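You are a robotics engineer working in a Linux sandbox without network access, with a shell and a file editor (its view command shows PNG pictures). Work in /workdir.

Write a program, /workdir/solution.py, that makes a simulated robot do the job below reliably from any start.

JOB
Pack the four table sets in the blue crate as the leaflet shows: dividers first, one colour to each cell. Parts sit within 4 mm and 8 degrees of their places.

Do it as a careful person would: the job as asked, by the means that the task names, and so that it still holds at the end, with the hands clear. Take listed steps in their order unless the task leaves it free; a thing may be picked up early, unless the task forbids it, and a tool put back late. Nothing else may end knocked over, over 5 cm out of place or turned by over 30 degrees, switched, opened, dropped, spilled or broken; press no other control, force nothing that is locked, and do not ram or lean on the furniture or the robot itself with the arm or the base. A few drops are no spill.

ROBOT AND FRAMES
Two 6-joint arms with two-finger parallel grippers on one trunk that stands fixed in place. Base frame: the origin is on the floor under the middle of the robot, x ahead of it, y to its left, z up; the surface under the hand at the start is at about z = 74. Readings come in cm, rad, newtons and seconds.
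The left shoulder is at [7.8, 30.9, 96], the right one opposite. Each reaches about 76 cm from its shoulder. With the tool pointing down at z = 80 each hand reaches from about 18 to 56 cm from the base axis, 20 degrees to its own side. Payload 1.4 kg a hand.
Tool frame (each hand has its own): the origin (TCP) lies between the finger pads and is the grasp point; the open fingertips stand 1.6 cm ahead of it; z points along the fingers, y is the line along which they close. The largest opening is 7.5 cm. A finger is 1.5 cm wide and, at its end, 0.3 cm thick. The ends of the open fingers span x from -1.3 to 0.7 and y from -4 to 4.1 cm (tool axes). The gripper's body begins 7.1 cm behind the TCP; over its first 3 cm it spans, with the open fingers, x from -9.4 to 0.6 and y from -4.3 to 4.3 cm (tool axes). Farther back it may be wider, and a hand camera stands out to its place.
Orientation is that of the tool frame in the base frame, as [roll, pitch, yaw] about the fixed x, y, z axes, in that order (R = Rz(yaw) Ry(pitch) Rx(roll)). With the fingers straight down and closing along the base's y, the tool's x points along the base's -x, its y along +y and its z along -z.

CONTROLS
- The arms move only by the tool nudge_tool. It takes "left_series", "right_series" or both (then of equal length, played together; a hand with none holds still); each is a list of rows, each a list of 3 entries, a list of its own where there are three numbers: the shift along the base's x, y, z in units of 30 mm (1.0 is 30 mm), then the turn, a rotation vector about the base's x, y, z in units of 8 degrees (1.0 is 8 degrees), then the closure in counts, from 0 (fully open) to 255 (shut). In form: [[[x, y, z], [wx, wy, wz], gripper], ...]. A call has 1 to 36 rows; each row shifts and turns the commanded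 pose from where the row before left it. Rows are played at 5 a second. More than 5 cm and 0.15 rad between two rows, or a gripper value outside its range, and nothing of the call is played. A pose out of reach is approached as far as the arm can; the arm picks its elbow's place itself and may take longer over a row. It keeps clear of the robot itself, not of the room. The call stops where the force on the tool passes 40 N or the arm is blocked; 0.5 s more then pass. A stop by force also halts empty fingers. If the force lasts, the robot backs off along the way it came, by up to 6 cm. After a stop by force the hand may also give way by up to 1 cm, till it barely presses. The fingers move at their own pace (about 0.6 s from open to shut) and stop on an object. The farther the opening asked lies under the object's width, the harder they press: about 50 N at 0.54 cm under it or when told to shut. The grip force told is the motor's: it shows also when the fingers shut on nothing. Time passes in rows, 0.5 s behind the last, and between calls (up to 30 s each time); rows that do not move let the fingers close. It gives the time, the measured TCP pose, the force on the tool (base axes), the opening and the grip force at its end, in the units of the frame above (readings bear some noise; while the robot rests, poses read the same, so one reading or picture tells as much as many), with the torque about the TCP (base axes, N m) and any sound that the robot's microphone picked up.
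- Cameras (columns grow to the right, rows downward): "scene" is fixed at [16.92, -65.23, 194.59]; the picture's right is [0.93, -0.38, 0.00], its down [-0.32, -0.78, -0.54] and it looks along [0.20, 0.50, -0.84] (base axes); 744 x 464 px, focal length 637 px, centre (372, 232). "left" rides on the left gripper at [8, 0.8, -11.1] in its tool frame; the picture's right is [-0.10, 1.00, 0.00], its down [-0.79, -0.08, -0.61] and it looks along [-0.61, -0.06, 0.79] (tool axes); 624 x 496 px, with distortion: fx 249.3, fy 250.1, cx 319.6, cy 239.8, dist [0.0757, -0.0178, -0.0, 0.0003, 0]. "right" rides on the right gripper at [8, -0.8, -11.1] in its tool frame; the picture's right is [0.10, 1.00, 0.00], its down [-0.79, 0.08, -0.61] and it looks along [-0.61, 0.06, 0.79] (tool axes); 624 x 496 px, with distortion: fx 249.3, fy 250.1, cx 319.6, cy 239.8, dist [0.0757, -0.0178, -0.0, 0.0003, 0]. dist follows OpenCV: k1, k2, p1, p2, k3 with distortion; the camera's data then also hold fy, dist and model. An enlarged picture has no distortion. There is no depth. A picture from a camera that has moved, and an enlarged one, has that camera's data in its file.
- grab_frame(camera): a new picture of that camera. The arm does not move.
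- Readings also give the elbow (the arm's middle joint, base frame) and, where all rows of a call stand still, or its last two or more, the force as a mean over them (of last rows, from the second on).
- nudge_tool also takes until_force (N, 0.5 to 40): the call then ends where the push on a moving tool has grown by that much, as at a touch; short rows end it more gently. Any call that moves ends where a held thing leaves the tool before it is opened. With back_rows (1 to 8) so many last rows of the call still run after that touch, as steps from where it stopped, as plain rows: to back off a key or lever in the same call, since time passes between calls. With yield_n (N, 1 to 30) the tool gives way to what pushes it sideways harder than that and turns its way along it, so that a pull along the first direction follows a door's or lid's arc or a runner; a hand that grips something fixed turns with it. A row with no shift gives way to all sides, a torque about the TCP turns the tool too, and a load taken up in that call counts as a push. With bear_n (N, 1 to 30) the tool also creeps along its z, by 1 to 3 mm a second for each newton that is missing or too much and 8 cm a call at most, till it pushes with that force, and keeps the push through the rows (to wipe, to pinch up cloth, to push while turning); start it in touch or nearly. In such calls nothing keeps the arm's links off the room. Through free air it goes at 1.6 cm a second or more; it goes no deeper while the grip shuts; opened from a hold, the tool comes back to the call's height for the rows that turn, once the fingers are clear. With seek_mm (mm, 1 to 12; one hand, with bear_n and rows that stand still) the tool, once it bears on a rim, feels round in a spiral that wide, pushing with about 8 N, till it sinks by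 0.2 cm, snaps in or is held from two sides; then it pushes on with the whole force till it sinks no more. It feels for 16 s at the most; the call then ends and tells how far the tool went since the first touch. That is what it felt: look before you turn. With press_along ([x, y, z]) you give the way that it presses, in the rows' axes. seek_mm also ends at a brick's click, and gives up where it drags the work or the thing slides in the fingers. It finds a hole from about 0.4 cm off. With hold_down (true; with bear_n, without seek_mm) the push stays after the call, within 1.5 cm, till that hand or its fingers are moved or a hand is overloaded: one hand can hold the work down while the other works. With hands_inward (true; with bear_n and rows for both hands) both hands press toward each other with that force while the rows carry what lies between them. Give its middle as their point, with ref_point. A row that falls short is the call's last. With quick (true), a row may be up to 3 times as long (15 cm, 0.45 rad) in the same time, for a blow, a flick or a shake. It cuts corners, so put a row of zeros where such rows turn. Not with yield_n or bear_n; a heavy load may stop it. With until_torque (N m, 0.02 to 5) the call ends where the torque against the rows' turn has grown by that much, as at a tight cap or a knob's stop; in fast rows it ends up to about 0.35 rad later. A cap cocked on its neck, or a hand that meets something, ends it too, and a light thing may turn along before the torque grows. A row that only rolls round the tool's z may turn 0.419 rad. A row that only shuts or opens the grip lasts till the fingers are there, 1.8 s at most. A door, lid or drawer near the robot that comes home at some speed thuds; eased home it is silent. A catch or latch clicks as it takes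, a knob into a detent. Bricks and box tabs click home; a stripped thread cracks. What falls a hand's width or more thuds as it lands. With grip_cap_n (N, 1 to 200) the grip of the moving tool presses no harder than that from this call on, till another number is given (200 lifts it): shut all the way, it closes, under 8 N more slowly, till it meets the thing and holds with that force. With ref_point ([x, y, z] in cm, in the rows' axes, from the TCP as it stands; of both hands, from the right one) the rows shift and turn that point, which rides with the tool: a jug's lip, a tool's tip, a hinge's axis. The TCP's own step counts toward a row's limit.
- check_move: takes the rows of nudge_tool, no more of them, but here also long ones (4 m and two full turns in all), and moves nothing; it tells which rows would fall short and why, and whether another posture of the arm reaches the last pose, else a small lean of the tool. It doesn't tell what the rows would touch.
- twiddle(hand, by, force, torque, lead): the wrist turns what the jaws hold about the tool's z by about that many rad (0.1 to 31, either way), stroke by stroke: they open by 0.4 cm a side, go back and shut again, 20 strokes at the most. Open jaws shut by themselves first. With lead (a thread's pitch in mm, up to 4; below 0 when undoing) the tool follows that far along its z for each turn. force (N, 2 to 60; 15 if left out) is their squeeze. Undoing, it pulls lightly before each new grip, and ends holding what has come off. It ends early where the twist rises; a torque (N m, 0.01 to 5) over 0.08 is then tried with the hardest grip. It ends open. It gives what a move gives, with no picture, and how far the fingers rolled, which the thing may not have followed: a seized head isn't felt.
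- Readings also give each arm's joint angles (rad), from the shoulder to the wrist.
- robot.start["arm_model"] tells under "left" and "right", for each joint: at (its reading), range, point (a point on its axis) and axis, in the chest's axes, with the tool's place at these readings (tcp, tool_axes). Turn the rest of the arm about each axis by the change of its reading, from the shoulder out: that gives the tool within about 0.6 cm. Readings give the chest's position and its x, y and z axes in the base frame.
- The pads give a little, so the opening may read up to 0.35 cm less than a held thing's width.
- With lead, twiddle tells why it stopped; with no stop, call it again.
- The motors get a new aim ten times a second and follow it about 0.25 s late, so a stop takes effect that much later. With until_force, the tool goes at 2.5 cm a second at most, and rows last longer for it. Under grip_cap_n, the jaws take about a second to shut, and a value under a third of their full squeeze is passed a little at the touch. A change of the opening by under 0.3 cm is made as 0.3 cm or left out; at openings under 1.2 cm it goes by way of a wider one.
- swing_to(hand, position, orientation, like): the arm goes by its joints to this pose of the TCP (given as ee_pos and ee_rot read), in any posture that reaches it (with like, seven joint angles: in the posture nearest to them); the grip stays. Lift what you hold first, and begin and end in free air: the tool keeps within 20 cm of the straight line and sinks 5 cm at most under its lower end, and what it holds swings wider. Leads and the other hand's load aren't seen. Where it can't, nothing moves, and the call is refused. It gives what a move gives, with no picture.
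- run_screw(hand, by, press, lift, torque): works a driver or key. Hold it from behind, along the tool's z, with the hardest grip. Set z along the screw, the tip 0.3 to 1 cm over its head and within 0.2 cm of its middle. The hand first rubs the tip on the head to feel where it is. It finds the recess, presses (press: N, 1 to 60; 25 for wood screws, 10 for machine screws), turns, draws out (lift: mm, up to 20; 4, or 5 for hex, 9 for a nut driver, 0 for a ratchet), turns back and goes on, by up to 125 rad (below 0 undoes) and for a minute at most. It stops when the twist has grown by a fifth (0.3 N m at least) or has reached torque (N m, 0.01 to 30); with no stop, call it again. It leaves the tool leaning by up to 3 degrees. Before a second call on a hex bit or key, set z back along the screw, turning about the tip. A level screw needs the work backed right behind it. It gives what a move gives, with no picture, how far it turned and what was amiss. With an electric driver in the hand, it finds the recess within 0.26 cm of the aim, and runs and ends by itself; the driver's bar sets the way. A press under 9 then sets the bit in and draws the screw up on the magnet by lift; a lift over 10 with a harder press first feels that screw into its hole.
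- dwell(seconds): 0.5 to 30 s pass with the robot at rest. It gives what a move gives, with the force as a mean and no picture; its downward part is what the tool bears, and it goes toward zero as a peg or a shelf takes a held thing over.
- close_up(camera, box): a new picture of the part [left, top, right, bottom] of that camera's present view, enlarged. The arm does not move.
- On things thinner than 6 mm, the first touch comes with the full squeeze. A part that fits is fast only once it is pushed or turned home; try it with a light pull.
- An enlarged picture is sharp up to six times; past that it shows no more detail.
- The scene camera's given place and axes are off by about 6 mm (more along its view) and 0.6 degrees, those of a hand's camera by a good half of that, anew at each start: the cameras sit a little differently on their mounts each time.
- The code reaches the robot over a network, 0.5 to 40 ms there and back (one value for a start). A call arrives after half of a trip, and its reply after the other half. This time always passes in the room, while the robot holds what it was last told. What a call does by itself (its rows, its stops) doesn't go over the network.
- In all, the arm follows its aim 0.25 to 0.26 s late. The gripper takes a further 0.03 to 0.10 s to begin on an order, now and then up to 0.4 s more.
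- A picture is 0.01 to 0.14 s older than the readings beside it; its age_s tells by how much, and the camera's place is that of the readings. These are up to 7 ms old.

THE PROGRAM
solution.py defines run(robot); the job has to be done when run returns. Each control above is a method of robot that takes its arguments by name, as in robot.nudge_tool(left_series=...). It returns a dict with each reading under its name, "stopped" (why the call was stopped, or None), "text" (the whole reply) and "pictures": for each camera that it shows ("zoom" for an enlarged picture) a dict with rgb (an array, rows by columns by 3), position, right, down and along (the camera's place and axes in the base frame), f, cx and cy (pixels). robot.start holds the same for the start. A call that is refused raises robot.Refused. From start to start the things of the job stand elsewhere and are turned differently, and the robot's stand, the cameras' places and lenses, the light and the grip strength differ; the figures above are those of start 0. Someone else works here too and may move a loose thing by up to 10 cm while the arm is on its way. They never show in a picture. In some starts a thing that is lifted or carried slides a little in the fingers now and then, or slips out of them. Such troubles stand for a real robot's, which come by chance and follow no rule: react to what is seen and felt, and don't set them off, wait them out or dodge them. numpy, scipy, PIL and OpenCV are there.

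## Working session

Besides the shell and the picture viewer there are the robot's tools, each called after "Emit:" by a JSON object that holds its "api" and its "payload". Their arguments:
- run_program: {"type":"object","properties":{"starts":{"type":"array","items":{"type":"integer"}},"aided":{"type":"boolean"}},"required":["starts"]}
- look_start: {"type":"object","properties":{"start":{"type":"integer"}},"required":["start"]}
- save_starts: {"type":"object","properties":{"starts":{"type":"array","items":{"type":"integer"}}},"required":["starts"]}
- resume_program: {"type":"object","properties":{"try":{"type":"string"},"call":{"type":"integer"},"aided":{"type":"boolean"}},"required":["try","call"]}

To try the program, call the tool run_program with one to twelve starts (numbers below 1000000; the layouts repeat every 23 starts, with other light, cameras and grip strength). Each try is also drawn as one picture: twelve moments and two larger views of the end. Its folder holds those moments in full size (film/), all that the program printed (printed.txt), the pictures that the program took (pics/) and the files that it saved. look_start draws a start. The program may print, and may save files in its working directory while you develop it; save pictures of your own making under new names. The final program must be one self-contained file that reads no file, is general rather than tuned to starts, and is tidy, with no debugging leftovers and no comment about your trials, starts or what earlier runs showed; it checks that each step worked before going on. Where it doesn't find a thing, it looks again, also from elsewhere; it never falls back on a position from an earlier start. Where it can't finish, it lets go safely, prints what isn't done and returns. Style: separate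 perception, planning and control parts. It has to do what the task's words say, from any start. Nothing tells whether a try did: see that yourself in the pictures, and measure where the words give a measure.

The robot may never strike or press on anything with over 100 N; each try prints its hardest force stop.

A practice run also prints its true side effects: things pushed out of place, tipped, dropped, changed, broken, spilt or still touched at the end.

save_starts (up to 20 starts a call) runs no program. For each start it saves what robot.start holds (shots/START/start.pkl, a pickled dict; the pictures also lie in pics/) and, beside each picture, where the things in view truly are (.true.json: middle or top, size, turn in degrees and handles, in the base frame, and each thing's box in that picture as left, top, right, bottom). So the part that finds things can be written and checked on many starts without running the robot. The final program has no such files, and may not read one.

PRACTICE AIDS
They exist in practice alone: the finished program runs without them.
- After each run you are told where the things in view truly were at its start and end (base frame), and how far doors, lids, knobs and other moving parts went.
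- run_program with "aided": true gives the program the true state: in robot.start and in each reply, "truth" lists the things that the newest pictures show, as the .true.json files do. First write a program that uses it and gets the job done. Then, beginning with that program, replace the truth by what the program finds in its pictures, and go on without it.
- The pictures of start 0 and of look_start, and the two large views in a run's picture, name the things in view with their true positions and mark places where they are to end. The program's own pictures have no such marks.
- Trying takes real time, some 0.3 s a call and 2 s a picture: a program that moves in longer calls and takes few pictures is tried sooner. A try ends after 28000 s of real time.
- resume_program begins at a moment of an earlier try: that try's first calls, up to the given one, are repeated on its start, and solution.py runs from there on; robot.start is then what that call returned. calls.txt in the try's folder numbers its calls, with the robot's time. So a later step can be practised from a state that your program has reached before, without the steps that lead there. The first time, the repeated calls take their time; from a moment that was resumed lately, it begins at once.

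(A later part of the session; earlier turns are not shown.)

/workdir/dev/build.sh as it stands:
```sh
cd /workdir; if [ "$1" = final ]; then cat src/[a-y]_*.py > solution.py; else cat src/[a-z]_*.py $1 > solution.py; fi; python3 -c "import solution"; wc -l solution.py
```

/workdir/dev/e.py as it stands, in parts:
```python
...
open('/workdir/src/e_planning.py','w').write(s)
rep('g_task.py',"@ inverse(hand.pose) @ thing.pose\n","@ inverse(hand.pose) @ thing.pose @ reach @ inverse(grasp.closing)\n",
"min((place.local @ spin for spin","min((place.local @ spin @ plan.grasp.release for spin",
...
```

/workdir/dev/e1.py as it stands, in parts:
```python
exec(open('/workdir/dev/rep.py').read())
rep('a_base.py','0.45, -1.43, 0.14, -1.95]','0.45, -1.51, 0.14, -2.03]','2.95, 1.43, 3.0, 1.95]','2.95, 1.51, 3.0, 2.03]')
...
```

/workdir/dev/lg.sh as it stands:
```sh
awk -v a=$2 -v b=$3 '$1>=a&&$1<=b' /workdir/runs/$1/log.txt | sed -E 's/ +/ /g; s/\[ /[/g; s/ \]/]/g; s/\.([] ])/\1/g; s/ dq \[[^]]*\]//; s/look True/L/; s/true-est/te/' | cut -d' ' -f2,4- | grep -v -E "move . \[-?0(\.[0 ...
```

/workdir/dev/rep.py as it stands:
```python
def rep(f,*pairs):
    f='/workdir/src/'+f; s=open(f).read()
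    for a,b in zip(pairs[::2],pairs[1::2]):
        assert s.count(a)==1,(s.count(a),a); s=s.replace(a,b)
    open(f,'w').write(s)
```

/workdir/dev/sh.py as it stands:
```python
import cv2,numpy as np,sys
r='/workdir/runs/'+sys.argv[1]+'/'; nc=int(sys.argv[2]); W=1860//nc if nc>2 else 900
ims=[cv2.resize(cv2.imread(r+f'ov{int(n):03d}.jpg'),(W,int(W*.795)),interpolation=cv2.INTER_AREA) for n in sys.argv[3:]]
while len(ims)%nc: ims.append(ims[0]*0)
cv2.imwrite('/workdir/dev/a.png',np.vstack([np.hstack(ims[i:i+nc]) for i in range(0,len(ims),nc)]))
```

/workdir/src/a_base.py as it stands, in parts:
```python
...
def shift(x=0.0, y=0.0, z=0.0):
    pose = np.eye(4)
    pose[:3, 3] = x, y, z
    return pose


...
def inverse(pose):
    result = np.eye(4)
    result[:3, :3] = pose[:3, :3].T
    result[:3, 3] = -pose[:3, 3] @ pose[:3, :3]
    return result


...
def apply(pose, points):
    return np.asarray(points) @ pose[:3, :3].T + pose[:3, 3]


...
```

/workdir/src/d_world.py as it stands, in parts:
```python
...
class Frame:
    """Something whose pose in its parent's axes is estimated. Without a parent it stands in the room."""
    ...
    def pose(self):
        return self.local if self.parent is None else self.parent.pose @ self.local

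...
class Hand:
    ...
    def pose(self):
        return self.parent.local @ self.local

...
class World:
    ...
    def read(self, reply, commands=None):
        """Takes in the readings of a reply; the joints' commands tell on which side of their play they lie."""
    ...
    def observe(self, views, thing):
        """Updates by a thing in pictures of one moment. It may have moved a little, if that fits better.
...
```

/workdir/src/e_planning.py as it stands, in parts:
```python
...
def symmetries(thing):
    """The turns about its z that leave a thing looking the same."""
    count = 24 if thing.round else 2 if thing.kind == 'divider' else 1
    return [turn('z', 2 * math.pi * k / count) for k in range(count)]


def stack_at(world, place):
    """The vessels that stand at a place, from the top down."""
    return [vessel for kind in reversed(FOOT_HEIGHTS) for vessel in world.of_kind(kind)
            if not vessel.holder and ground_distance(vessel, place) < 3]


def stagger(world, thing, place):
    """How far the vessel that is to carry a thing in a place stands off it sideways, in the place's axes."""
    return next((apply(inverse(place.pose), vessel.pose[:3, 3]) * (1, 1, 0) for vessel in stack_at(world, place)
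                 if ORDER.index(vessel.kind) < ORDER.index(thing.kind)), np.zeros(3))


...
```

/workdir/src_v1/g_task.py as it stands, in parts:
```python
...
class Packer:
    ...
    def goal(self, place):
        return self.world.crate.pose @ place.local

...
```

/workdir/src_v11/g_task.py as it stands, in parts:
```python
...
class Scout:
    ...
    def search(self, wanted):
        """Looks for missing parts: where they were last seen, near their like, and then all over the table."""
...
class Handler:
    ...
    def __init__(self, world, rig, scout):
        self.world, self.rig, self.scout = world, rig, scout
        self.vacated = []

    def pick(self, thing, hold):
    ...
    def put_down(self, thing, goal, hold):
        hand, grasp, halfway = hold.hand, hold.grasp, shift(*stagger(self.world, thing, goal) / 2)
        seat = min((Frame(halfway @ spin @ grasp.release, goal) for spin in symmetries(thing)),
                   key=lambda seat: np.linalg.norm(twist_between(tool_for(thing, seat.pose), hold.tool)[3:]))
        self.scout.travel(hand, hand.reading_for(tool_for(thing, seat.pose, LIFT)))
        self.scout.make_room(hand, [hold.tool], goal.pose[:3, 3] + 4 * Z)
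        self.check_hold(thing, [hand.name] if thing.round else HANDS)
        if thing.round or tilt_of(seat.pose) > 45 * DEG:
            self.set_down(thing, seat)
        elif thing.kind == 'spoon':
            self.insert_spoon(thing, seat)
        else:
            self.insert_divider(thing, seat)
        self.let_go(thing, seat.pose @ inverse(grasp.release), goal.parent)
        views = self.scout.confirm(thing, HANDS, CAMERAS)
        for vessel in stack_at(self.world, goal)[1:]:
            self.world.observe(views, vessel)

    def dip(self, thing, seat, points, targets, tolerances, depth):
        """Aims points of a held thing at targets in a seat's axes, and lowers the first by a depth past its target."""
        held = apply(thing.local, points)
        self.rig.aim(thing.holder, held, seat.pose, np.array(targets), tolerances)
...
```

```bash
cd /workdir && cat > dev/t63.py <<'E'
import glob,re,numpy as np
np.set_printoptions(precision=1,suppress=True,linewidth=200)
V=lambda s:np.array([float(x) for x in s.split()])
rows=[]
for r in sorted(glob.glob('/workdir/runs/02[5-9]*')+glob.glob('/workdir/runs/03*')):
    L=open(r+'/log.txt').read().split('\n'); prev=None
    for i,l in enumerate(L):
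        m=re.search(r'PLACED (.(bow|cup|dis)\d+) \[(.*?)\] tilt (\S+) misfit (\S+) stag \[(.*?)\]',l)
        if not m: continue
        j=max(k for k in range(i) if ' PUT ' in L[k]); g=V(re.search(r'\[(.*?)\]',L[j]).group(1))
        if abs(abs(g[0])-6.47)>0.1: continue
        k=max(k for k in range(i) if ' PICK ' in L[k]); pk=' '.join(L[k].split()[-6:-2])
        wd=V(re.search(r'move . \[(.*?)\]',[x for x in L[j:i] if ' move ' in x][-1]).group(1))
        e=V(m.group(3))[:2]-V(m.group(6))/2; u=wd[:2]/np.linalg.norm(wd[:2])
        row=dict(r=r[-3:],n=l.split()[0],kind=m.group(2),name=m.group(1),g=tuple(g),e=e,rad=e@u,tan=e[1]*u[0]-e[0]*u[1],mis=float(m.group(5)),pk=pk)
        if prev and prev['name']==row['name'] and prev['g']==row['g']: print(row['r'],row['n'],row['name'],prev['e'],prev['pk'],'->',e,pk)
        rows.append(row); prev=row
for k in('dis','bow','cup'):
    R=[x for x in rows if x['kind']==k]; A=np.array([(x['rad'],x['tan'],*x['e']) for x in R]); print(k,len(R),A.mean(0),A.std(0),'misfit pct',np.percentile([x['mis'] for x in R],[50,80,90,97]).round(2).tolist())
E
python3 dev/t63.py
```

```text
190 378 wbow4 [-1.6  3.3] tilt 15 lean -14 -> [-1.1  0.5] tilt 15 lean -14
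190 440 gbow10 [-1.8  0.1] tilt 15 lean -14 -> [-4.2 -0.8] tilt 15 lean 14
190 463 gbow10 [-4.2 -0.8] tilt 15 lean 14 -> [-3.5 -0.9] tilt 15 lean -14
190 488 gbow10 [-3.5 -0.9] tilt 15 lean -14 -> [-1.2 -0.5] tilt 15 lean -14
196 388 gbow12 [-0.4 -2.4] tilt 15 lean -14 -> [-0.7 -2.3] tilt 15 lean -14
196 520 gcup15 [-0.5 -2.9] tilt 24 lean -0 -> [ 1.1 -0.8] tilt 12 lean 1
197 448 gbow10 [-0.6  2.6] tilt 15 lean -14 -> [0.3 2.5] tilt 15 lean -14
197 476 gbow10 [0.3 2.5] tilt 15 lean -14 -> [-1.1  1.8] tilt 15 lean -14
197 549 gbow14 [0.6 1.7] tilt 15 lean -14 -> [0.6 0.6] tilt 15 lean -14
197 625 wcup13 [ -1.8 -15.1] tilt 44 lean -1 -> [-0.1 -2.9] tilt 12 lean -1
197 655 wcup13 [-0.1 -2.9] tilt 12 lean -1 -> [0.1 0.8] tilt 12 lean -0
210 472 gcup11 [-0.6 -2.5] tilt 12 lean 0 -> [-1.2 -0.8] tilt 0 lean 1
212 216 wdis7 [ 0.3 -0. ] tilt 33 lean 33 -> [-0.3 -0.3] tilt 38 lean 7
212 290 gdis1 [0.1 0.1] tilt 33 lean -33 -> [-1.3 -0.8] tilt 38 lean 7
214 256 wdis7 [-1.6  1.4] tilt 33 lean 34 -> [0.2 0.7] tilt 38 lean 7
214 336 gdis2 [ 2.1 -0.3] tilt 33 lean -33 -> [-0.4  1.5] tilt 38 lean 7
214 611 gcup10 [-2.4 -1.2] tilt 35 lean 0 -> [-0.6  1.3] tilt 24 lean 0
216 314 wdis8 [-0.4  0.7] tilt 33 lean -33 -> [-0.8 -0.7] tilt 38 lean 7
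218 280 gdis11 [-0.7  0. ] tilt 33 lean 33 -> [1.3 0.5] tilt 38 lean 7
218 329 wdis17 [ 1.6 -0.7] tilt 33 lean 33 -> [ 1.1 -0.3] tilt 38 lean 7
218 551 gcup12 [-1.9 -2.6] tilt 35 lean -0 -> [ 1.8 -0.4] tilt 24 lean 0
218 1057 wcup16 [-1.6  3.4] tilt 24 lean -1 -> [-1.5  2.7] tilt 24 lean 0
220 281 wdis8 [-1.3  0.7] tilt 33 lean 33 -> [-0.8  0.9] tilt 38 lean 7
220 337 gdis0 [-0.4 -0.5] tilt 33 lean -33 -> [-0.9  0. ] tilt 38 lean -7
220 384 gdis1 [-0.2  0.9] tilt 33 lean -33 -> [-2.   2.1] tilt 38 lean 7
225 220 wdis3 [0.2 0. ] tilt 33 lean -33 -> [ 0.3 -0.9] tilt 38 lean 7
225 296 gdis6 [1.7 1.1] tilt 33 lean -33 -> [-1.7  1. ] tilt 45 lean 6
225 485 wcup2 [3.1 0.9] tilt 24 lean -0 -> [ 0.5 -0.2] tilt 12 lean 0
225 882 wbow4 [-1.8 -2.6] tilt 15 lean 14 -> [ 1.4 -0.5] tilt 15 lean -14
225 980 wcup18 [2.8 0.2] tilt 12 lean 0 -> [ 0.6 -0.8] tilt 24 lean 1
227 223 wdis1 [ 2.5 -0.7] tilt 33 lean 33 -> [0.5 1.5] tilt 38 lean 6
227 295 gdis5 [-1.3 -0.9] tilt 33 lean -33 -> [-1.4 -1. ] tilt 38 lean -7
227 349 gdis0 [ 0.6 -1.4] tilt 33 lean -33 -> [-0.5 -0. ] tilt 38 lean -7
232 405 gbow8 [-3.1  1.9] tilt 15 lean -14 -> [-0.3  0.9] tilt 15 lean -14
234 358 gbow3 [-0.1  2.5] tilt 15 lean -14 -> [-0.2  2.1] tilt 15 lean -14
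234 382 gbow3 [-0.2  2.1] tilt 15 lean -14 -> [0.7 1.5] tilt 15 lean -14
234 530 gcup9 [ 0.6 -3.1] tilt 44 lean -0 -> [0.9 0.7] tilt 0 lean -1
244 500 gcup4 [2.2 2.1] tilt 35 lean -0 -> [1.9 2.6] tilt 24 lean 0
244 528 gcup4 [1.9 2.6] tilt 24 lean 0 -> [2.  2.9] tilt 24 lean -0
244 552 gcup4 [2.  2.9] tilt 24 lean -0 -> [1.4 1.1] tilt 24 lean -0
244 1041 wcup6 [ 1.2 -2.7] tilt 12 lean -0 -> [ 1.3 -1.1] tilt 12 lean 0
246 400 gbow15 [-0.1  3.5] tilt 15 lean -14 -> [-2.9  3.5] tilt 15 lean -14
246 420 gbow15 [-2.9  3.5] tilt 15 lean -14 -> [-1.4  2.2] tilt 15 lean -14
250 482 gcup14 [-1.3 -0.9] tilt 44 lean 0 -> [ 1.6 -1.9] tilt 12 lean -0
dis 103 [ 0.  -0.1  0.   0.1] [0.8 1.3 1.1 1.1] misfit pct [0.34, 0.49, 0.55, 0.72]
bow 102 [ 0.5 -0.2 -0.1  0.3] [1.2 1.2 1.2 1.2] misfit pct [0.36, 0.61, 0.77, 0.87]
cup 97 [-0.1 -0.   0.  -0.3] [2.  1.3 1.2 2. ] misfit pct [0.43, 0.62, 0.8, 0.95]
```

```bash
cd /workdir && python3 - <<'E'
exec(open('/workdir/dev/rep.py').read())
rep('g_task.py','''        self.vacated = []
''','''        self.vacated, self.drifts = [], {}
''','''        hand, grasp, halfway = hold.hand, hold.grasp, shift(*stagger(self.world, thing, goal) / 2)
        seat = min((Frame(halfway @ spin @ grasp.release, goal) for spin in symmetries(thing)),
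''','''        """Sets a thing down at a goal. A vessel is aimed against the drift that it has had there before."""
        hand, grasp, halfway = hold.hand, hold.grasp, stagger(self.world, thing, goal) / 2
        drift = self.drifts.setdefault((goal, hand, id(grasp)), np.zeros(3))
        seat = min((Frame(shift(*halfway - drift) @ spin @ grasp.release, goal) for spin in symmetries(thing)),
''','''        for vessel in stack_at(self.world, goal)[1:]:
            self.world.observe(views, vessel)
''','''        for vessel in stack_at(self.world, goal)[1:]:
            self.world.observe(views, vessel)
        if thing.round and thing.upright:
            miss = apply(inverse(goal.pose), thing.pose[:3, 3]) - halfway
            drift[:2] = np.clip(drift + miss / 2, -0.25, 0.25)[:2]
''')
E
for r in 241 237 240; do n=$(grep SETBACK runs/033_start$r/log.txt | head -1 | awk '{print $1}'); echo == $r $n; grep -B400 SETBACK runs/033_start$r/log.txt | grep PICK | tail -1; awk -v a=$((n-4)) -v b=$((n+4)) '$1>=a&&$1<=b' runs/033_start$r/log.txt | sed -E 's/ +/ /g' | cut -c1-170; done
```

```text
== 241 24
 20 40.4 look None r:170/176
 21 44.0 move r [-1.45 18.47 7.71] miss [ 0.4 -1.4 -2.4] dq [-2 1 4 2 3 -1] F [-13 -8 -5] 7.51
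 22 44.0 look None r:150/152
 24 52.7 move r [-8.46 6.71 -0.52] miss [ 0.1 -2.1 26. ] dq [ -2 -41 -11 3 -1 -3] F [-2 -7 -3] 7.51
 24 52.7 SETBACK the right hand has met something
== 237 410
 399  627.5 PICK wcup1 left cost 1.9 [62.57 68.72 74.38] off 0.2 tilt 58 lean -0 elbow 0.95
 406 638.4 move l [-0.17 0.11 -0.06] miss [-1.8 -1.7 -3.5] dq [1 0 7 4 1 1] F [1 0 1] 7.46
 407 639.7 move l [0.09 0.21 0.24] miss [ 1.1 -0. 0.7] dq [ 1 1 0 -6 -1 0] F [0 1 1] 7.46
 408 642.1 move l [-0.03 -0.02 -0.14] miss [-0.4 0.2 -0.7] dq [ 0 1 2 -2 1 1] F [-3 -3 4] 7.46
 409 643.4 grip 0 -> 5.47 60.0
 410 646.6 TEXT stopped in row 11 (left hand): the held thing left the tool; the commanded pose is now the measured one ['stopped in row 11 (left hand): the held thing le
 410 646.6 SETBACK stopped in row 11 (left hand): the held thing left the tool; the commanded pose is now the measured one
 413 652.0 move l [-0.03 -0.11 6.49] miss [ 1.7 -1.2 6.5] dq [ 3 -1 -18 12 0 0] F [-2 0 -5] 0.0
 414 652.0 look False l:0/0,21/99 | d [0. 0. 0. 0. 0. 0.] 
== 240 356
 350  575.6 PICK gcup5 left cost 0.7 [62.77 33.   74.41] off -0.4 tilt 35 lean 0 elbow 1.17
 352 580.1 move l [ 30.42 -2.49 -11.15] miss [ 1.9 -1.4 1.7] dq [ 4 -1 -2 -5 7 7] F [-11 0 0] 7.48
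 353 580.1 look False l:58/63,0/72 | d [ 0. 0. -0. -0. 0. -0.] 
 356 580.1 look False s:66/66,4/54 l:58/63,0/72 r:57/57,0/67 | d [ 0. 0. -0. -0. 0. 0.] 
 356 580.1 SETBACK the green cup is not where it was
 359 586.5 move l [ 0.01 -0.05 6.47] miss [1.9 0.6 6.3] dq [ -1 -1 -20 11 0 -1] F [-2 0 -5] 7.48
```

```bash
cd /workdir && sh dev/lg.sh 033_start237 399 450 150 | grep -v "look None"; python3 dev/sh.py 033_start237 3 402 404 414; grep -h -A12 -E "PICK .cup.*tilt (50|55|58|61)" runs/02[5-9]*/log.txt runs/03*/log.txt | grep -E "PICK|grip 0|left the tool;" | sed -E 's/ +/ /g' | awk '/PICK/{printf "\n%s %s %s ",$13,$14,$15; next}{printf "%s %s %s ",$4,$6,$7}' | sort | cut -c1-80
```

```text
399 move r [-17.88 -7.84 -8.42] miss [1 1.1 0.2] F [5 1 5] 7.49
399 PICK wcup1 left cost 1.9 [62.57 68.72 74.38] off 0.2 tilt 58 lean -0 elbow 0.95
401 move l [19.27 43.44 0.42] miss [2.3 0.8 -0] F [-12 -8 1] 7.46
402 L l:0/0,67/72 | d [0.5 0.2 -0 0.1 -0 -0] 
403 move l [-0.11 0.02 -3.77] miss [-0.3 -2.6 -4.3] F [-1 -1 2] 7.46
404 L l:0/0,25/33 | d [-0.4 0.6 0 0 0 -0] 
405 move l [0.19 0.05 0.2] miss [1.9 -0.9 1.2] F [3 1 2] 7.46
407 move l [0.09 0.21 0.24] miss [1.1 -0 0.7] F [0 1 1] 7.46
409 grip 0 -> 5.47 60.0
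410 TEXT stopped in row 11 (left hand): the held thing left the tool; the commanded pose is now the measured one ['stopped in row 11 (left hand): the 
410 SETBACK stopped in row 11 (left hand): the held thing left the tool; the commanded pose is now the measured one
413 move l [-0.03 -0.11 6.49] miss [1.7 -1.2 6.5] F [-2 0 -5] 0.0
414 look False l:0/0,21/99 | d [0 0 0 0 0 0] 
416 move r [-7.16 -38.07 -5.42] miss [0.7 -0.6 1.5] F [1 1 3] 7.49
417 move l [-2.54 -26.33 2.79] miss [-0.8 -0.9 2.5] F [12 1 2] 7.49
419 move l [-15.02 7.62 2.21] miss [1 0.2 0.9] F [7 2 2] 7.49
422 move l [7.93 -8.44 -6.57] miss [0.9 0.5 -1] F [-7 2 0] 7.49
424 FOUND 19 wcup18 [62.6 70.2 74.4] MISSING {}
425 move r [-4.39 -1.99 0] miss [0 0.5 -0.3] F [2 -1 2] 7.49
425 PICK gcup7 left cost 1.0 [62.61 60.87 74.4] off -0.1 tilt 50 lean -0 elbow 1.09
427 move l [9 18.76 -9.53] miss [3.4 0.1 1.4] F [-6 -3 1] 7.49
428 L l:0/0,70/72 | d [-0.3 0.6 -0 0.2 0.1 0] 
429 move l [-0.49 0.59 -3.78] miss [0 -1.3 -0.6] F [1 0 2] 7.49
430 look False l:0/0,9/72 | d [0 0 0 0 0 0] 
431 move l [0.07 0.28 0.21] miss [-0.7 -0.8 -0.9] F [-1 -1 2] 7.49
432 move l [-0.1 -0.05 -0.45] miss [-0.2 0.4 -0.6] F [-3 -2 2] 7.49
433 grip 0 -> 5.5 60.0
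434 move l [0 -0.07 6.5] miss [-3.6 -1.7 -3.6] F [-1 -2 -5] 5.5
434 PUT gcup7 [39.7 64.29 74.38] cost 0.4 elbow 2.01
435 move l [-22.66 3.78 0.55] miss [-1.8 -1.4 -3.3] F [-3 -7 0] 5.5
436 move r [0.15 -0.14 0.2] miss [1.5 -0.3 0.1] F [0 0 -3] 7.49
437 L l:23/24,82/129 | d [-1.2 -0.6 0.9 -0 1.9 0.2] 
438 move l [0.16 0.06 -5.6] miss [-1.5 -1.2 -2.6] F [0 1 3] 5.5
441 L s:0/0,0/0 l:23/26,78/127 r:0/0,0/0 | d [0.3 0.1 -0.3 0.1 0.3 0.3] 
442 move l [0.28 0.33 0.35] miss [-1.3 -1.9 -1.6] F [-1 0 2] 5.5
448 move l [-0.19 -0.26 -0.95] miss [0.2 1.3 1.6] F [-1 -1 5] 5.5
449 move l [0.12 0.17 0.61] miss [0.4 -0.4 -0] F [3 3 -4] 5.5

-0.1 tilt 50 0 5.47 53.5 
-0.1 tilt 50 0 5.5 60.0 
tilt 50 lean 0 5.47 51.9 
tilt 50 lean 0 5.48 60.1 
tilt 50 lean 0 5.49 51.8 
tilt 50 lean 0 5.49 59.9 
tilt 50 lean 0 5.5 58.9 
tilt 50 lean 0 5.63 51.9 
tilt 55 lean 0 5.46 59.8 
tilt 55 lean 0 5.46 60.1 
tilt 55 lean 0 5.47 49.6 
tilt 55 lean 0 5.48 49.4 
tilt 55 lean 0 5.49 52.5 
tilt 55 lean 0 5.5 53.0 
tilt 55 lean 0 5.52 49.7 
tilt 58 lean 0 5.47 60.0 stopped row 11 stopped row 11 
tilt 58 lean 0 5.48 59.9 
tilt 58 lean 0 5.57 60.5 
```

View /workdir/dev/a.png

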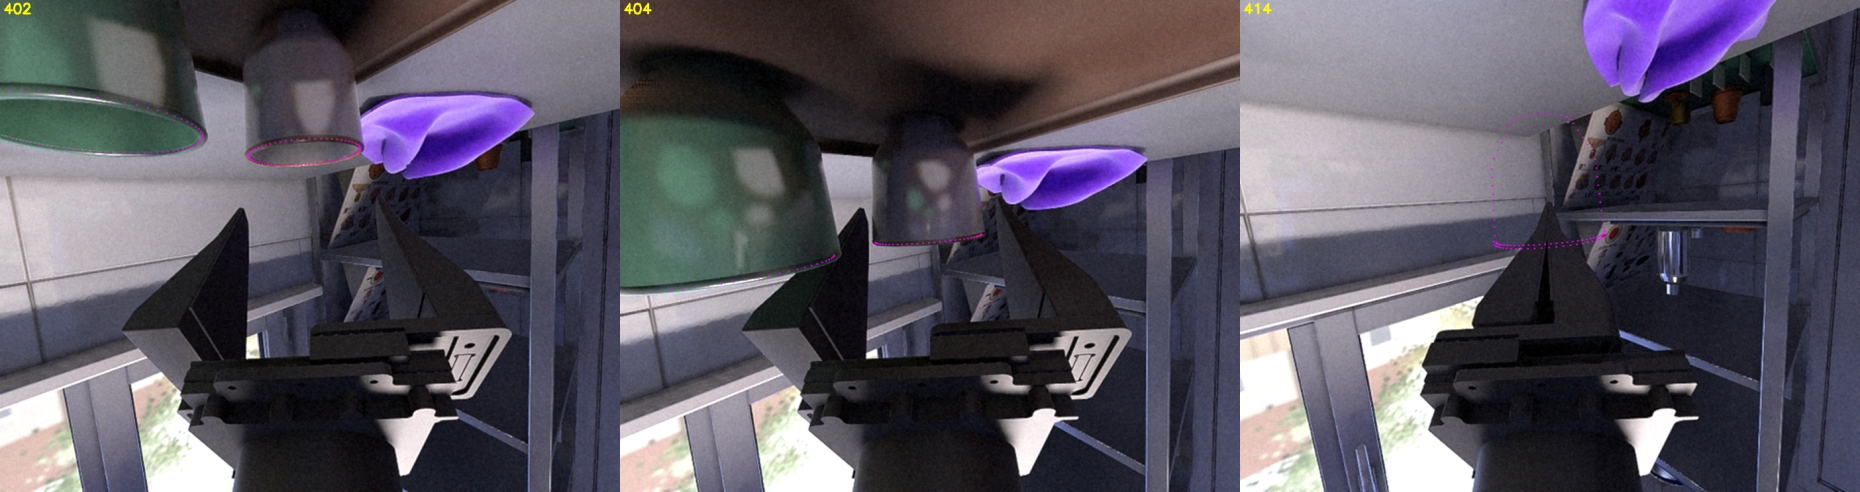

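```bash
cd /workdir && nproc && sh dev/build.sh && (python3 dev/t6.py spo 16 7 4 2>&1 | cut -c1-220 | tail -20)
```

```text
2
2806 solution.py
16 [54 27]  sR4.8e>L3.9e sL0.4>L4.0e sL3.4 sL1.4 6s
7 [50 27]  sR2.5e>L2.6e sL0.4>L2.7e sL2.2 sL1.4 6s
4 [49 22]  sR2.1e>L2.1e sR4.8 sL3.3 sL2.2 5s
```

Emit:
{"api": "run_program", "payload": {"starts": [269,267,260,258,270,253,254,256,261,274]}}

```text
start 269: the program ran to its end; ended at 1192 s after 731 calls; force stops 0; side effects: none; picture: runs/034_start269/film.png
truly, at the start (base frame, cm): blue crate middle [54.4, 26.9, 76.3], turned -90.0 degrees; yellow divider middle [60.3, -5.0, 76.5], turned -91.0 degrees; red divider middle [63.6, -5.1, 76.5], turned -91.0 degrees; white side dish middle [39.7, 64.2, 75.6], turned -90.0 degrees; white soup bowl middle [38.4, 4.6, 76.7], turned -91.0 degrees; white tasting cup middle [62.5, 68.5, 77.2], turned -90.0 degrees; white soup spoon middle [36.7, -17.6, 80.7], turned -91.0 degrees; green side dish middle [39.7, 50.7, 75.6], turned -90.0 degrees; green soup bowl middle [38.3, -7.2, 76.7], turned -91.0 degrees; green tasting cup middle [62.5, 60.7, 77.2], turned -90.0 degrees; green soup spoon middle [42.3, -17.7, 80.7], turned -91.0 degrees; white side dish middle [52.2, 64.2, 75.6], turned -90.0 degrees; white soup bowl middle [50.5, -7.3, 76.7], turned -91.0 degrees; white tasting cup middle [62.5, 45.1, 77.2], turned -90.0 degrees; white soup spoon middle [47.9, -17.7, 80.7], turned -91.0 degrees; green side dish middle [52.2, 50.7, 75.6], turned -90.0 degrees
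truly, at the end (base frame, cm): blue crate middle [54.4, 26.9, 76.3], turned -90.0 degrees; yellow divider middle [54.4, 26.9, 76.5], turned -90.0 degrees; red divider middle [54.4, 26.9, 76.5], turned 0.0 degrees; white side dish middle [61.0, 20.5, 75.6], turned -92.0 degrees; white soup bowl middle [60.7, 20.4, 77.2], turned -20.0 degrees; white tasting cup middle [48.0, 33.3, 78.5], turned 164.0 degrees; white soup spoon middle [43.1, 38.2, 80.7], turned 46.0 degrees; green side dish middle [60.8, 33.5, 75.6], turned -74.0 degrees; green soup bowl middle [60.9, 33.6, 77.2], turned -20.0 degrees; green tasting cup middle [47.9, 20.4, 78.5], turned -147.0 degrees; green soup spoon middle [65.7, 38.3, 80.7], turned -42.0 degrees; white side dish middle [47.9, 33.3, 75.6], turned -73.0 degrees; white soup bowl middle [47.9, 33.4, 77.2], turned -45.0 degrees; white tasting cup middle [60.7, 20.4, 78.5], turned -104.0 degrees; white soup spoon middle [65.7, 15.5, 80.7], turned -138.0 degrees; green side dish middle [47.8, 20.3, 75.6], turned -105.0 degrees
All parts are packed.
real 1977 s cpu 83

start 267: the program ran to its end; ended at 974 s after 604 calls; force stops 0; side effects: none; picture: runs/034_start267/film.png
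truly, at the start (base frame, cm): blue crate middle [49.5, 12.0, 76.3], turned -90.0 degrees; yellow divider middle [61.5, -19.0, 76.5], turned -90.0 degrees; red divider middle [64.8, -19.0, 76.5], turned -90.0 degrees; white side dish middle [39.7, 49.2, 75.6], turned -90.0 degrees; white soup bowl middle [39.5, -9.5, 76.7], turned -90.0 degrees; white tasting cup middle [62.5, 53.5, 77.2], turned -90.0 degrees; white soup spoon middle [38.0, -31.8, 80.7], turned -90.0 degrees; green side dish middle [39.7, 35.7, 75.6], turned -90.0 degrees; green soup bowl middle [39.5, -21.3, 76.7], turned -90.0 degrees; green tasting cup middle [62.5, 45.7, 77.2], turned -90.0 degrees; green soup spoon middle [43.6, -31.8, 80.7], turned -90.0 degrees; white side dish middle [52.2, 49.2, 75.6], turned -90.0 degrees; white soup bowl middle [51.7, -21.3, 76.7], turned -90.0 degrees; white tasting cup middle [62.5, 30.1, 77.2], turned -90.0 degrees; white soup spoon middle [49.2, -31.8, 80.7], turned -90.0 degrees; green side dish middle [52.2, 35.7, 75.6], turned -90.0 degrees
truly, at the end (base frame, cm): blue crate middle [49.5, 12.0, 76.3], turned -90.0 degrees; yellow divider middle [49.5, 12.0, 76.5], turned -90.0 degrees; red divider middle [49.5, 12.0, 76.5], turned -180.0 degrees; white side dish middle [55.9, 5.4, 75.6], turned -105.0 degrees; white soup bowl middle [42.9, 18.5, 77.2], turned -102.0 degrees; white tasting cup middle [43.0, 18.6, 78.5], turned -150.0 degrees; white soup spoon middle [38.2, 23.3, 80.7], turned 44.0 degrees; green side dish middle [43.1, 5.5, 75.6], turned -105.0 degrees; green soup bowl middle [43.0, 5.6, 77.2], turned -2.0 degrees; green tasting cup middle [55.9, 18.6, 78.5], turned -135.0 degrees; green soup spoon middle [38.2, 0.7,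 80.7], turned 133.0 degrees; white side dish middle [42.9, 18.5, 75.6], turned -180.0 degrees; white soup bowl middle [56.0, 5.5, 77.2], turned 15.0 degrees; white tasting cup middle [56.1, 5.4, 78.5], turned -106.0 degrees; white soup spoon middle [60.7, 0.7, 80.7], turned -136.0 degrees; green side dish middle [56.0, 18.4, 75.6], turned -104.0 degrees
All parts are packed.
real 1542 s cpu 64

start 260: the program ran to its end; ended at 1201 s after 748 calls; force stops 0; side effects: none; picture: runs/034_start260/film.png
truly, at the start (base frame, cm): blue crate middle [49.5, 27.0, 76.3], turned -90.0 degrees; yellow divider middle [61.6, -3.8, 76.5], turned -91.0 degrees; red divider middle [64.9, -3.9, 76.5], turned -91.0 degrees; white side dish middle [39.7, 64.2, 75.6], turned -90.0 degrees; white soup bowl middle [39.6, 5.9, 76.7], turned -91.0 degrees; white tasting cup middle [62.5, 68.5, 77.2], turned -90.0 degrees; white soup spoon middle [38.0, -16.4, 80.7], turned -91.0 degrees; green side dish middle [39.7, 50.7, 75.6], turned -90.0 degrees; green soup bowl middle [39.5, -5.9, 76.7], turned -91.0 degrees; green tasting cup middle [62.5, 60.7, 77.2], turned -90.0 degrees; green soup spoon middle [43.6, -16.5, 80.7], turned -91.0 degrees; white side dish middle [52.2, 64.2, 75.6], turned -90.0 degrees; white soup bowl middle [51.7, -6.1, 76.7], turned -91.0 degrees; white tasting cup middle [62.5, 45.1, 77.2], turned -90.0 degrees; white soup spoon middle [49.2, -16.5, 80.7], turned -91.0 degrees; green side dish middle [52.2, 50.7, 75.6], turned -90.0 degrees
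truly, at the end (base frame, cm): blue crate middle [49.5, 27.0, 76.3], turned -90.0 degrees; yellow divider middle [49.5, 27.0, 76.5], turned -90.0 degrees; red divider middle [49.4, 27.0, 76.5], turned 0.0 degrees; white side dish middle [56.0, 20.7, 75.6], turned -106.0 degrees; white soup bowl middle [43.1, 33.5, 77.2], turned -28.0 degrees; white tasting cup middle [43.0, 33.5, 78.5], turned -165.0 degrees; white soup spoon middle [38.1, 38.3, 80.7], turned 45.0 degrees; green side dish middle [43.0, 20.6, 75.6], turned -76.0 degrees; green soup bowl middle [55.9, 33.5, 77.2], turned -65.0 degrees; green tasting cup middle [55.9, 33.7, 78.5], turned -150.0 degrees; green soup spoon middle [60.8, 38.4, 80.7], turned -44.0 degrees; white side dish middle [43.0, 33.6, 75.6], turned -92.0 degrees; white soup bowl middle [55.9, 20.7, 77.2], turned -28.0 degrees; white tasting cup middle [55.9, 20.7, 78.5], turned -162.0 degrees; white soup spoon middle [60.9, 15.7, 80.7], turned -135.0 degrees; green side dish middle [55.9, 33.4, 75.6], turned -90.0 degrees
All parts are packed.
real 2017 s cpu 81

start 258: the program ran to its end; ended at 1143 s after 696 calls; force stops 0; side effects: none; picture: runs/034_start258/film.png
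truly, at the start (base frame, cm): blue crate middle [49.5, 22.0, 76.3], turned -90.0 degrees; yellow divider middle [60.8, -10.1, 76.5], turned -91.0 degrees; red divider middle [64.1, -10.1, 76.5], turned -91.0 degrees; white side dish middle [39.7, 59.2, 75.6], turned -90.0 degrees; white soup bowl middle [39.0, -0.1, 76.7], turned -91.0 degrees; white tasting cup middle [62.5, 63.5, 77.2], turned -90.0 degrees; white soup spoon middle [37.0, -22.4, 80.7], turned -91.0 degrees; green side dish middle [39.7, 45.7, 75.6], turned -90.0 degrees; green soup bowl middle [38.7, -11.9, 76.7], turned -91.0 degrees; green tasting cup middle [62.5, 55.7, 77.2], turned -90.0 degrees; green soup spoon middle [42.6, -22.5, 80.7], turned -91.0 degrees; white side dish middle [52.2, 59.2, 75.6], turned -90.0 degrees; white soup bowl middle [50.9, -12.2, 76.7], turned -91.0 degrees; white tasting cup middle [62.5, 40.1, 77.2], turned -90.0 degrees; white soup spoon middle [48.2, -22.6, 80.7], turned -91.0 degrees; green side dish middle [52.2, 45.7, 75.6], turned -90.0 degrees
truly, at the end (base frame, cm): blue crate middle [49.5, 22.0, 76.3], turned -90.0 degrees; yellow divider middle [49.5, 22.0, 76.5], turned -90.0 degrees; red divider middle [49.4, 22.0, 76.5], turned 0.0 degrees; white side dish middle [42.9, 28.6, 75.6], turned -163.0 degrees; white soup bowl middle [56.0, 15.8, 77.2], turned -36.0 degrees; white tasting cup middle [42.8, 28.5, 78.5], turned 180.0 degrees; white soup spoon middle [38.2, 33.3, 80.7], turned 46.0 degrees; green side dish middle [56.0, 28.3, 75.6], turned -59.0 degrees; green soup bowl middle [43.1, 15.6, 77.2], turned -93.0 degrees; green tasting cup middle [43.0, 15.5, 78.5], turned -120.0 degrees; green soup spoon middle [60.8, 33.4, 80.7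], turned -43.0 degrees; white side dish middle [56.0, 15.6, 75.6], turned -117.0 degrees; white soup bowl middle [43.0, 28.5, 77.2], turned 59.0 degrees; white tasting cup middle [55.9, 15.8, 78.5], turned -165.0 degrees; white soup spoon middle [60.8, 10.7, 80.7], turned -136.0 degrees; green side dish middle [43.0, 15.5, 75.6], turned -76.0 degrees
All parts are packed.
real 1846 s cpu 77

start 270: the program ran to its end; ended at 1003 s after 628 calls; force stops 0; side effects: none; picture: runs/034_start270/film.png
truly, at the start (base frame, cm): blue crate middle [49.2, 16.9, 76.3], turned -90.0 degrees; yellow divider middle [56.6, -14.6, 76.5], turned -90.0 degrees; red divider middle [59.9, -14.6, 76.5], turned -90.0 degrees; white side dish middle [34.7, 54.2, 75.6], turned -90.0 degrees; white soup bowl middle [34.6, -5.1, 76.7], turned -90.0 degrees; white tasting cup middle [57.5, 58.5, 77.2], turned -90.0 degrees; white soup spoon middle [33.1, -27.4, 80.7], turned -90.0 degrees; green side dish middle [34.7, 40.7, 75.6], turned -90.0 degrees; green soup bowl middle [34.6, -16.9, 76.7], turned -90.0 degrees; green tasting cup middle [57.5, 50.7, 77.2], turned -90.0 degrees; green soup spoon middle [38.7, -27.4, 80.7], turned -90.0 degrees; white side dish middle [47.2, 54.2, 75.6], turned -90.0 degrees; white soup bowl middle [46.8, -16.9, 76.7], turned -90.0 degrees; white tasting cup middle [57.5, 35.1, 77.2], turned -90.0 degrees; white soup spoon middle [44.3, -27.4, 80.7], turned -90.0 degrees; green side dish middle [47.2, 40.7, 75.6], turned -90.0 degrees
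truly, at the end (base frame, cm): blue crate middle [49.2, 16.9, 76.3], turned -90.0 degrees; yellow divider middle [49.2, 16.9, 76.5], turned -89.0 degrees; red divider middle [49.2, 16.8, 76.5], turned 0.0 degrees; white side dish middle [55.7, 10.4, 75.6], turned -88.0 degrees; white soup bowl middle [55.8, 10.5, 77.2], turned -49.0 degrees; white tasting cup middle [55.6, 10.5, 78.5], turned -134.0 degrees; white soup spoon middle [37.8, 28.1, 80.7], turned 45.0 degrees; green side dish middle [55.5, 23.2, 75.6], turned -58.0 degrees; green soup bowl middle [55.4, 23.2, 77.2], turned -81.0 degrees; green tasting cup middle [42.7, 10.3, 78.5], turned -119.0 degrees; green soup spoon middle [60.4, 28.3, 80.7], turned -44.0 degrees; white side dish middle [42.6, 23.3, 75.6], turned -119.0 degrees; white soup bowl middle [42.7, 23.4, 77.2], turned -46.0 degrees; white tasting cup middle [42.6, 23.4, 78.5], turned 165.0 degrees; white soup spoon middle [60.7, 5.6, 80.7], turned -135.0 degrees; green side dish middle [42.8, 10.3, 75.6], turned -74.0 degrees
All parts are packed.
real 1644 s cpu 68

start 253: the program ran to its end; ended at 1047 s after 646 calls; force stops 0; side effects: none; picture: runs/034_start253/film.png
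truly, at the start (base frame, cm): blue crate middle [44.5, 12.0, 76.3], turned -90.0 degrees; yellow divider middle [56.5, -19.0, 76.5], turned -90.0 degrees; red divider middle [59.8, -19.0, 76.5], turned -90.0 degrees; white side dish middle [33.9, 49.4, 75.6], turned -91.0 degrees; white soup bowl middle [34.5, -9.5, 76.7], turned -90.0 degrees; white tasting cup middle [56.8, 53.4, 77.2], turned -91.0 degrees; white soup spoon middle [33.0, -31.8, 80.7], turned -90.0 degrees; green side dish middle [33.7, 35.9, 75.6], turned -91.0 degrees; green soup bowl middle [34.5, -21.3, 76.7], turned -90.0 degrees; green tasting cup middle [56.7, 45.6, 77.2], turned -91.0 degrees; green soup spoon middle [38.6, -31.8, 80.7], turned -90.0 degrees; white side dish middle [46.4, 49.2, 75.6], turned -91.0 degrees; white soup bowl middle [46.7, -21.3, 76.7], turned -90.0 degrees; white tasting cup middle [56.5, 30.0, 77.2], turned -91.0 degrees; white soup spoon middle [44.2, -31.8, 80.7], turned -90.0 degrees; green side dish middle [46.1, 33.5, 75.6], turned 90.0 degrees
truly, at the end (base frame, cm): blue crate middle [44.5, 12.0, 76.3], turned -90.0 degrees; yellow divider middle [44.5, 12.0, 76.5], turned -90.0 degrees; red divider middle [44.5, 12.0, 76.5], turned -180.0 degrees; white side dish middle [38.1, 18.3, 75.6], turned -171.0 degrees; white soup bowl middle [38.1, 18.5, 77.2], turned -93.0 degrees; white tasting cup middle [37.9, 18.4, 78.5], turned -136.0 degrees; white soup spoon middle [33.1, 23.3, 80.7], turned 45.0 degrees; green side dish middle [38.2, 5.4, 75.6], turned -142.0 degrees; green soup bowl middle [38.0, 5.5, 77.2], turned -3.0 degrees; green tasting cup middle [37.9, 5.4, 78.5], turned -151.0 degrees; green soup spoon middle [55.9, 23.3, 80.7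], turned -45.0 degrees; white side dish middle [50.9, 5.4, 75.6], turned -89.0 degrees; white soup bowl middle [50.9, 5.5, 77.2], turned 12.0 degrees; white tasting cup middle [50.7, 5.6, 78.5], turned -91.0 degrees; white soup spoon middle [55.9, 0.6, 80.7], turned -135.0 degrees; green side dish middle [51.0, 18.4, 75.6], turned 90.0 degrees
All parts are packed.
real 1728 s cpu 64

start 254: the program ran to its end; ended at 1334 s after 823 calls; force stops 0; side effects: none; picture: runs/034_start254/film.png
truly, at the start (base frame, cm): blue crate middle [44.5, 27.0, 76.3], turned -90.0 degrees; yellow divider middle [56.5, -4.0, 76.5], turned -90.0 degrees; red divider middle [59.8, -4.0, 76.5], turned -90.0 degrees; white side dish middle [34.7, 64.2, 75.6], turned -90.0 degrees; white soup bowl middle [34.5, 5.5, 76.7], turned -90.0 degrees; white tasting cup middle [57.5, 68.5, 77.2], turned -90.0 degrees; white soup spoon middle [33.0, -16.8, 80.7], turned -90.0 degrees; green side dish middle [34.7, 50.7, 75.6], turned -90.0 degrees; green soup bowl middle [34.5, -6.3, 76.7], turned -90.0 degrees; green tasting cup middle [57.5, 60.7, 77.2], turned -90.0 degrees; green soup spoon middle [38.6, -16.8, 80.7], turned -90.0 degrees; white side dish middle [47.2, 64.2, 75.6], turned -90.0 degrees; white soup bowl middle [46.7, -6.3, 76.7], turned -90.0 degrees; white tasting cup middle [57.5, 45.1, 77.2], turned -90.0 degrees; white soup spoon middle [44.2, -16.8, 80.7], turned -90.0 degrees; green side dish middle [47.2, 50.7, 75.6], turned -90.0 degrees
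truly, at the end (base frame, cm): blue crate middle [44.3, 26.8, 76.3], turned -91.0 degrees; yellow divider middle [44.3, 26.8, 76.5], turned -91.0 degrees; red divider middle [44.3, 26.8, 76.5], turned -1.0 degrees; white side dish middle [50.7, 20.4, 75.6], turned -121.0 degrees; white soup bowl middle [50.8, 20.3, 77.2], turned -47.0 degrees; white tasting cup middle [37.9, 33.4, 78.5], turned -77.0 degrees; white soup spoon middle [33.2, 38.3, 80.7], turned 43.0 degrees; green side dish middle [51.0, 33.4, 75.6], turned -81.0 degrees; green soup bowl middle [51.0, 33.3, 77.2], turned -79.0 degrees; green tasting cup middle [37.9, 20.4, 78.5], turned 87.0 degrees; green soup spoon middle [55.7, 37.9, 80.7], turned -44.0 degrees; white side dish middle [38.0, 33.4, 75.6], turned -121.0 degrees; white soup bowl middle [38.0, 33.6, 77.2], turned -48.0 degrees; white tasting cup middle [50.6, 20.1, 78.5], turned 179.0 degrees; white soup spoon middle [55.4, 15.3, 80.7], turned -137.0 degrees; green side dish middle [37.7, 20.4, 75.6], turned -90.0 degrees
Setback: the white bowl is not where it was.
All parts are packed.
real 2159 s cpu 88

start 256: the program ran to its end; ended at 1244 s after 743 calls; force stops 0; side effects: none; picture: runs/034_start256/film.png
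truly, at the start (base frame, cm): blue crate middle [39.5, 7.0, 76.3], turned -90.0 degrees; yellow divider middle [51.5, -24.0, 76.5], turned -90.0 degrees; red divider middle [54.8, -24.0, 76.5], turned -90.0 degrees; white side dish middle [29.7, 44.2, 75.6], turned -90.0 degrees; white soup bowl middle [29.5, -14.5, 76.7], turned -90.0 degrees; white tasting cup middle [52.5, 48.5, 77.2], turned -90.0 degrees; white soup spoon middle [28.0, -36.8, 80.7], turned -90.0 degrees; green side dish middle [29.7, 30.7, 75.6], turned -90.0 degrees; green soup bowl middle [29.5, -26.3, 76.7], turned -90.0 degrees; green tasting cup middle [52.5, 40.7, 77.2], turned -90.0 degrees; green soup spoon middle [33.6, -36.8, 80.7], turned -90.0 degrees; white side dish middle [42.2, 44.2, 75.6], turned -90.0 degrees; white soup bowl middle [41.7, -26.3, 76.7], turned -90.0 degrees; white tasting cup middle [52.5, 25.1, 77.2], turned -90.0 degrees; white soup spoon middle [39.2, -36.8, 80.7], turned -90.0 degrees; green side dish middle [42.2, 30.7, 75.6], turned -90.0 degrees
truly, at the end (base frame, cm): blue crate middle [39.5, 7.0, 76.3], turned -90.0 degrees; yellow divider middle [39.5, 7.0, 76.5], turned -90.0 degrees; red divider middle [39.5, 7.0, 76.5], turned -180.0 degrees; white side dish middle [33.1, 13.3, 75.6], turned -170.0 degrees; white soup bowl middle [33.2, 13.3, 77.2], turned -63.0 degrees; white tasting cup middle [33.1, 13.2, 78.5], turned -165.0 degrees; white soup spoon middle [28.2, 18.3, 80.7], turned 45.0 degrees; green side dish middle [46.1, 13.5, 75.6], turned -30.0 degrees; green tasting cup middle [32.9, 0.5, 78.5], turned -135.0 degrees; green soup spoon middle [28.2, -4.3, 80.7], turned 134.0 degrees; white side dish middle [46.0, 0.4, 75.6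], turned -58.0 degrees; white soup bowl middle [46.0, 0.5, 77.2], turned -4.0 degrees; white tasting cup middle [46.0, 0.5, 78.5], turned -149.0 degrees; white soup spoon middle [44.1, -32.1, 74.9], turned 148.0 degrees; green side dish middle [33.0, 0.6, 75.6], turned -150.0 degrees; green soup bowl middle [46.1, 13.6, 77.2], turned -108.0 degrees
Setback: the white spoon has stuck.
Setback: the white spoon is not where it was.
Setback: no white spoon is within reach.
Setback: no white spoon is within reach.
Setback: no white spoon is within reach.
Setback: no white spoon is within reach.
Setback: no white spoon is within reach.
Setback: no white spoon is within reach.
Setback: no white spoon is within reach.
Not packed: white spoon.
real 2057 s cpu 143

start 261: the program ran to its end; ended at 1010 s after 627 calls; force stops 0; side effects: none; picture: runs/034_start261/film.png
truly, at the start (base frame, cm): blue crate middle [40.9, 12.0, 76.3], turned -89.0 degrees; yellow divider middle [55.9, -20.6, 76.5], turned -93.0 degrees; red divider middle [59.2, -20.8, 76.5], turned -93.0 degrees; white side dish middle [34.7, 49.2, 75.6], turned -90.0 degrees; white soup bowl middle [34.4, -10.0, 76.7], turned -93.0 degrees; white tasting cup middle [57.5, 53.5, 77.2], turned -90.0 degrees; white soup spoon middle [31.8, -32.2, 80.7], turned -93.0 degrees; green side dish middle [34.7, 35.7, 75.6], turned -90.0 degrees; green soup bowl middle [33.8, -21.8, 76.7], turned -93.0 degrees; green tasting cup middle [57.5, 45.7, 77.2], turned -90.0 degrees; green soup spoon middle [37.4, -32.5, 80.7], turned -93.0 degrees; white side dish middle [47.2, 49.2, 75.6], turned -90.0 degrees; white soup bowl middle [46.0, -22.4, 76.7], turned -93.0 degrees; white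 tasting cup middle [57.5, 30.1, 77.2], turned -90.0 degrees; white soup spoon middle [43.0, -32.8, 80.7], turned -93.0 degrees; green side dish middle [47.2, 35.7, 75.6], turned -90.0 degrees
truly, at the end (base frame, cm): blue crate middle [40.9, 12.0, 76.3], turned -89.0 degrees; yellow divider middle [40.9, 12.0, 76.5], turned -89.0 degrees; red divider middle [40.9, 12.0, 76.5], turned -179.0 degrees; white side dish middle [34.2, 18.4, 75.6], turned -179.0 degrees; white soup bowl middle [47.5, 5.6, 77.2], turned -51.0 degrees; white tasting cup middle [34.4, 18.4, 78.5], turned -179.0 degrees; white soup spoon middle [29.5, 23.1, 80.7], turned 46.0 degrees; green side dish middle [34.5, 5.4, 75.6], turned -135.0 degrees; green soup bowl middle [47.3, 18.4, 77.2], turned 16.0 degrees; green tasting cup middle [34.4, 5.5, 78.5], turned -150.0 degrees; green soup spoon middle [52.0, 23.5, 80.7], turned -42.0 degrees; white side dish middle [47.5, 5.7, 75.6], turned -80.0 degrees; white soup bowl middle [34.2, 18.5, 77.2], turned 26.0 degrees; white tasting cup middle [47.4, 5.6, 78.5], turned -44.0 degrees; white soup spoon middle [52.4, 0.7, 80.7], turned -134.0 degrees; green side dish middle [47.3, 18.4, 75.6], turned -57.0 degrees
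All parts are packed.
real 1669 s cpu 66

start 274: the program ran to its end; ended at 1159 s after 701 calls; force stops 0; side effects: none; picture: runs/034_start274/film.png
truly, at the start (base frame, cm): blue crate middle [44.5, 27.0, 76.3], turned -90.0 degrees; yellow divider middle [55.2, -5.1, 76.5], turned -91.0 degrees; red divider middle [58.5, -5.2, 76.5], turned -91.0 degrees; white side dish middle [34.7, 64.2, 75.6], turned -90.0 degrees; white soup bowl middle [33.4, 4.8, 76.7], turned -91.0 degrees; white tasting cup middle [57.5, 68.5, 77.2], turned -90.0 degrees; white soup spoon middle [31.5, -17.4, 80.7], turned -91.0 degrees; green side dish middle [34.7, 50.7, 75.6], turned -90.0 degrees; green soup bowl middle [33.1, -7.0, 76.7], turned -91.0 degrees; green tasting cup middle [57.5, 60.7, 77.2], turned -90.0 degrees; green soup spoon middle [37.1, -17.6, 80.7], turned -91.0 degrees; white side dish middle [47.2, 64.2, 75.6], turned -90.0 degrees; white soup bowl middle [45.3, -7.2, 76.7], turned -91.0 degrees; white tasting cup middle [57.5, 45.1, 77.2], turned -90.0 degrees; white soup spoon middle [42.6, -17.7, 80.7], turned -91.0 degrees; green side dish middle [47.2, 50.7, 75.6], turned -90.0 degrees
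truly, at the end (base frame, cm): blue crate middle [44.5, 27.0, 76.3], turned -90.0 degrees; yellow divider middle [44.5, 27.0, 76.5], turned -90.0 degrees; red divider middle [44.5, 27.0, 76.5], turned 0.0 degrees; white side dish middle [51.1, 20.6, 75.6], turned -107.0 degrees; white soup bowl middle [38.1, 33.7, 77.2], turned -86.0 degrees; white tasting cup middle [37.9, 33.4, 78.5], turned -74.0 degrees; white soup spoon middle [33.2, 38.3, 80.7], turned 48.0 degrees; green side dish middle [50.9, 33.4, 75.6], turned -77.0 degrees; green soup bowl middle [38.1, 20.7, 77.2], turned -96.0 degrees; green tasting cup middle [50.9, 33.6, 78.5], turned 180.0 degrees; green soup spoon middle [55.8, 38.3, 80.7], turned -41.0 degrees; white side dish middle [38.0, 33.6, 75.6], turned -91.0 degrees; white soup bowl middle [51.1, 20.5, 77.2], turned -81.0 degrees; white tasting cup middle [51.0, 20.6, 78.5], turned -89.0 degrees; white soup spoon middle [55.9, 15.6, 80.7], turned -135.0 degrees; green side dish middle [38.2, 20.6, 75.6], turned -90.0 degrees
Setback: stopped in row 7 (left hand): the held thing left the tool; the commanded pose is now the measured one.
All parts are packed.
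real 1872 s cpu 84
```

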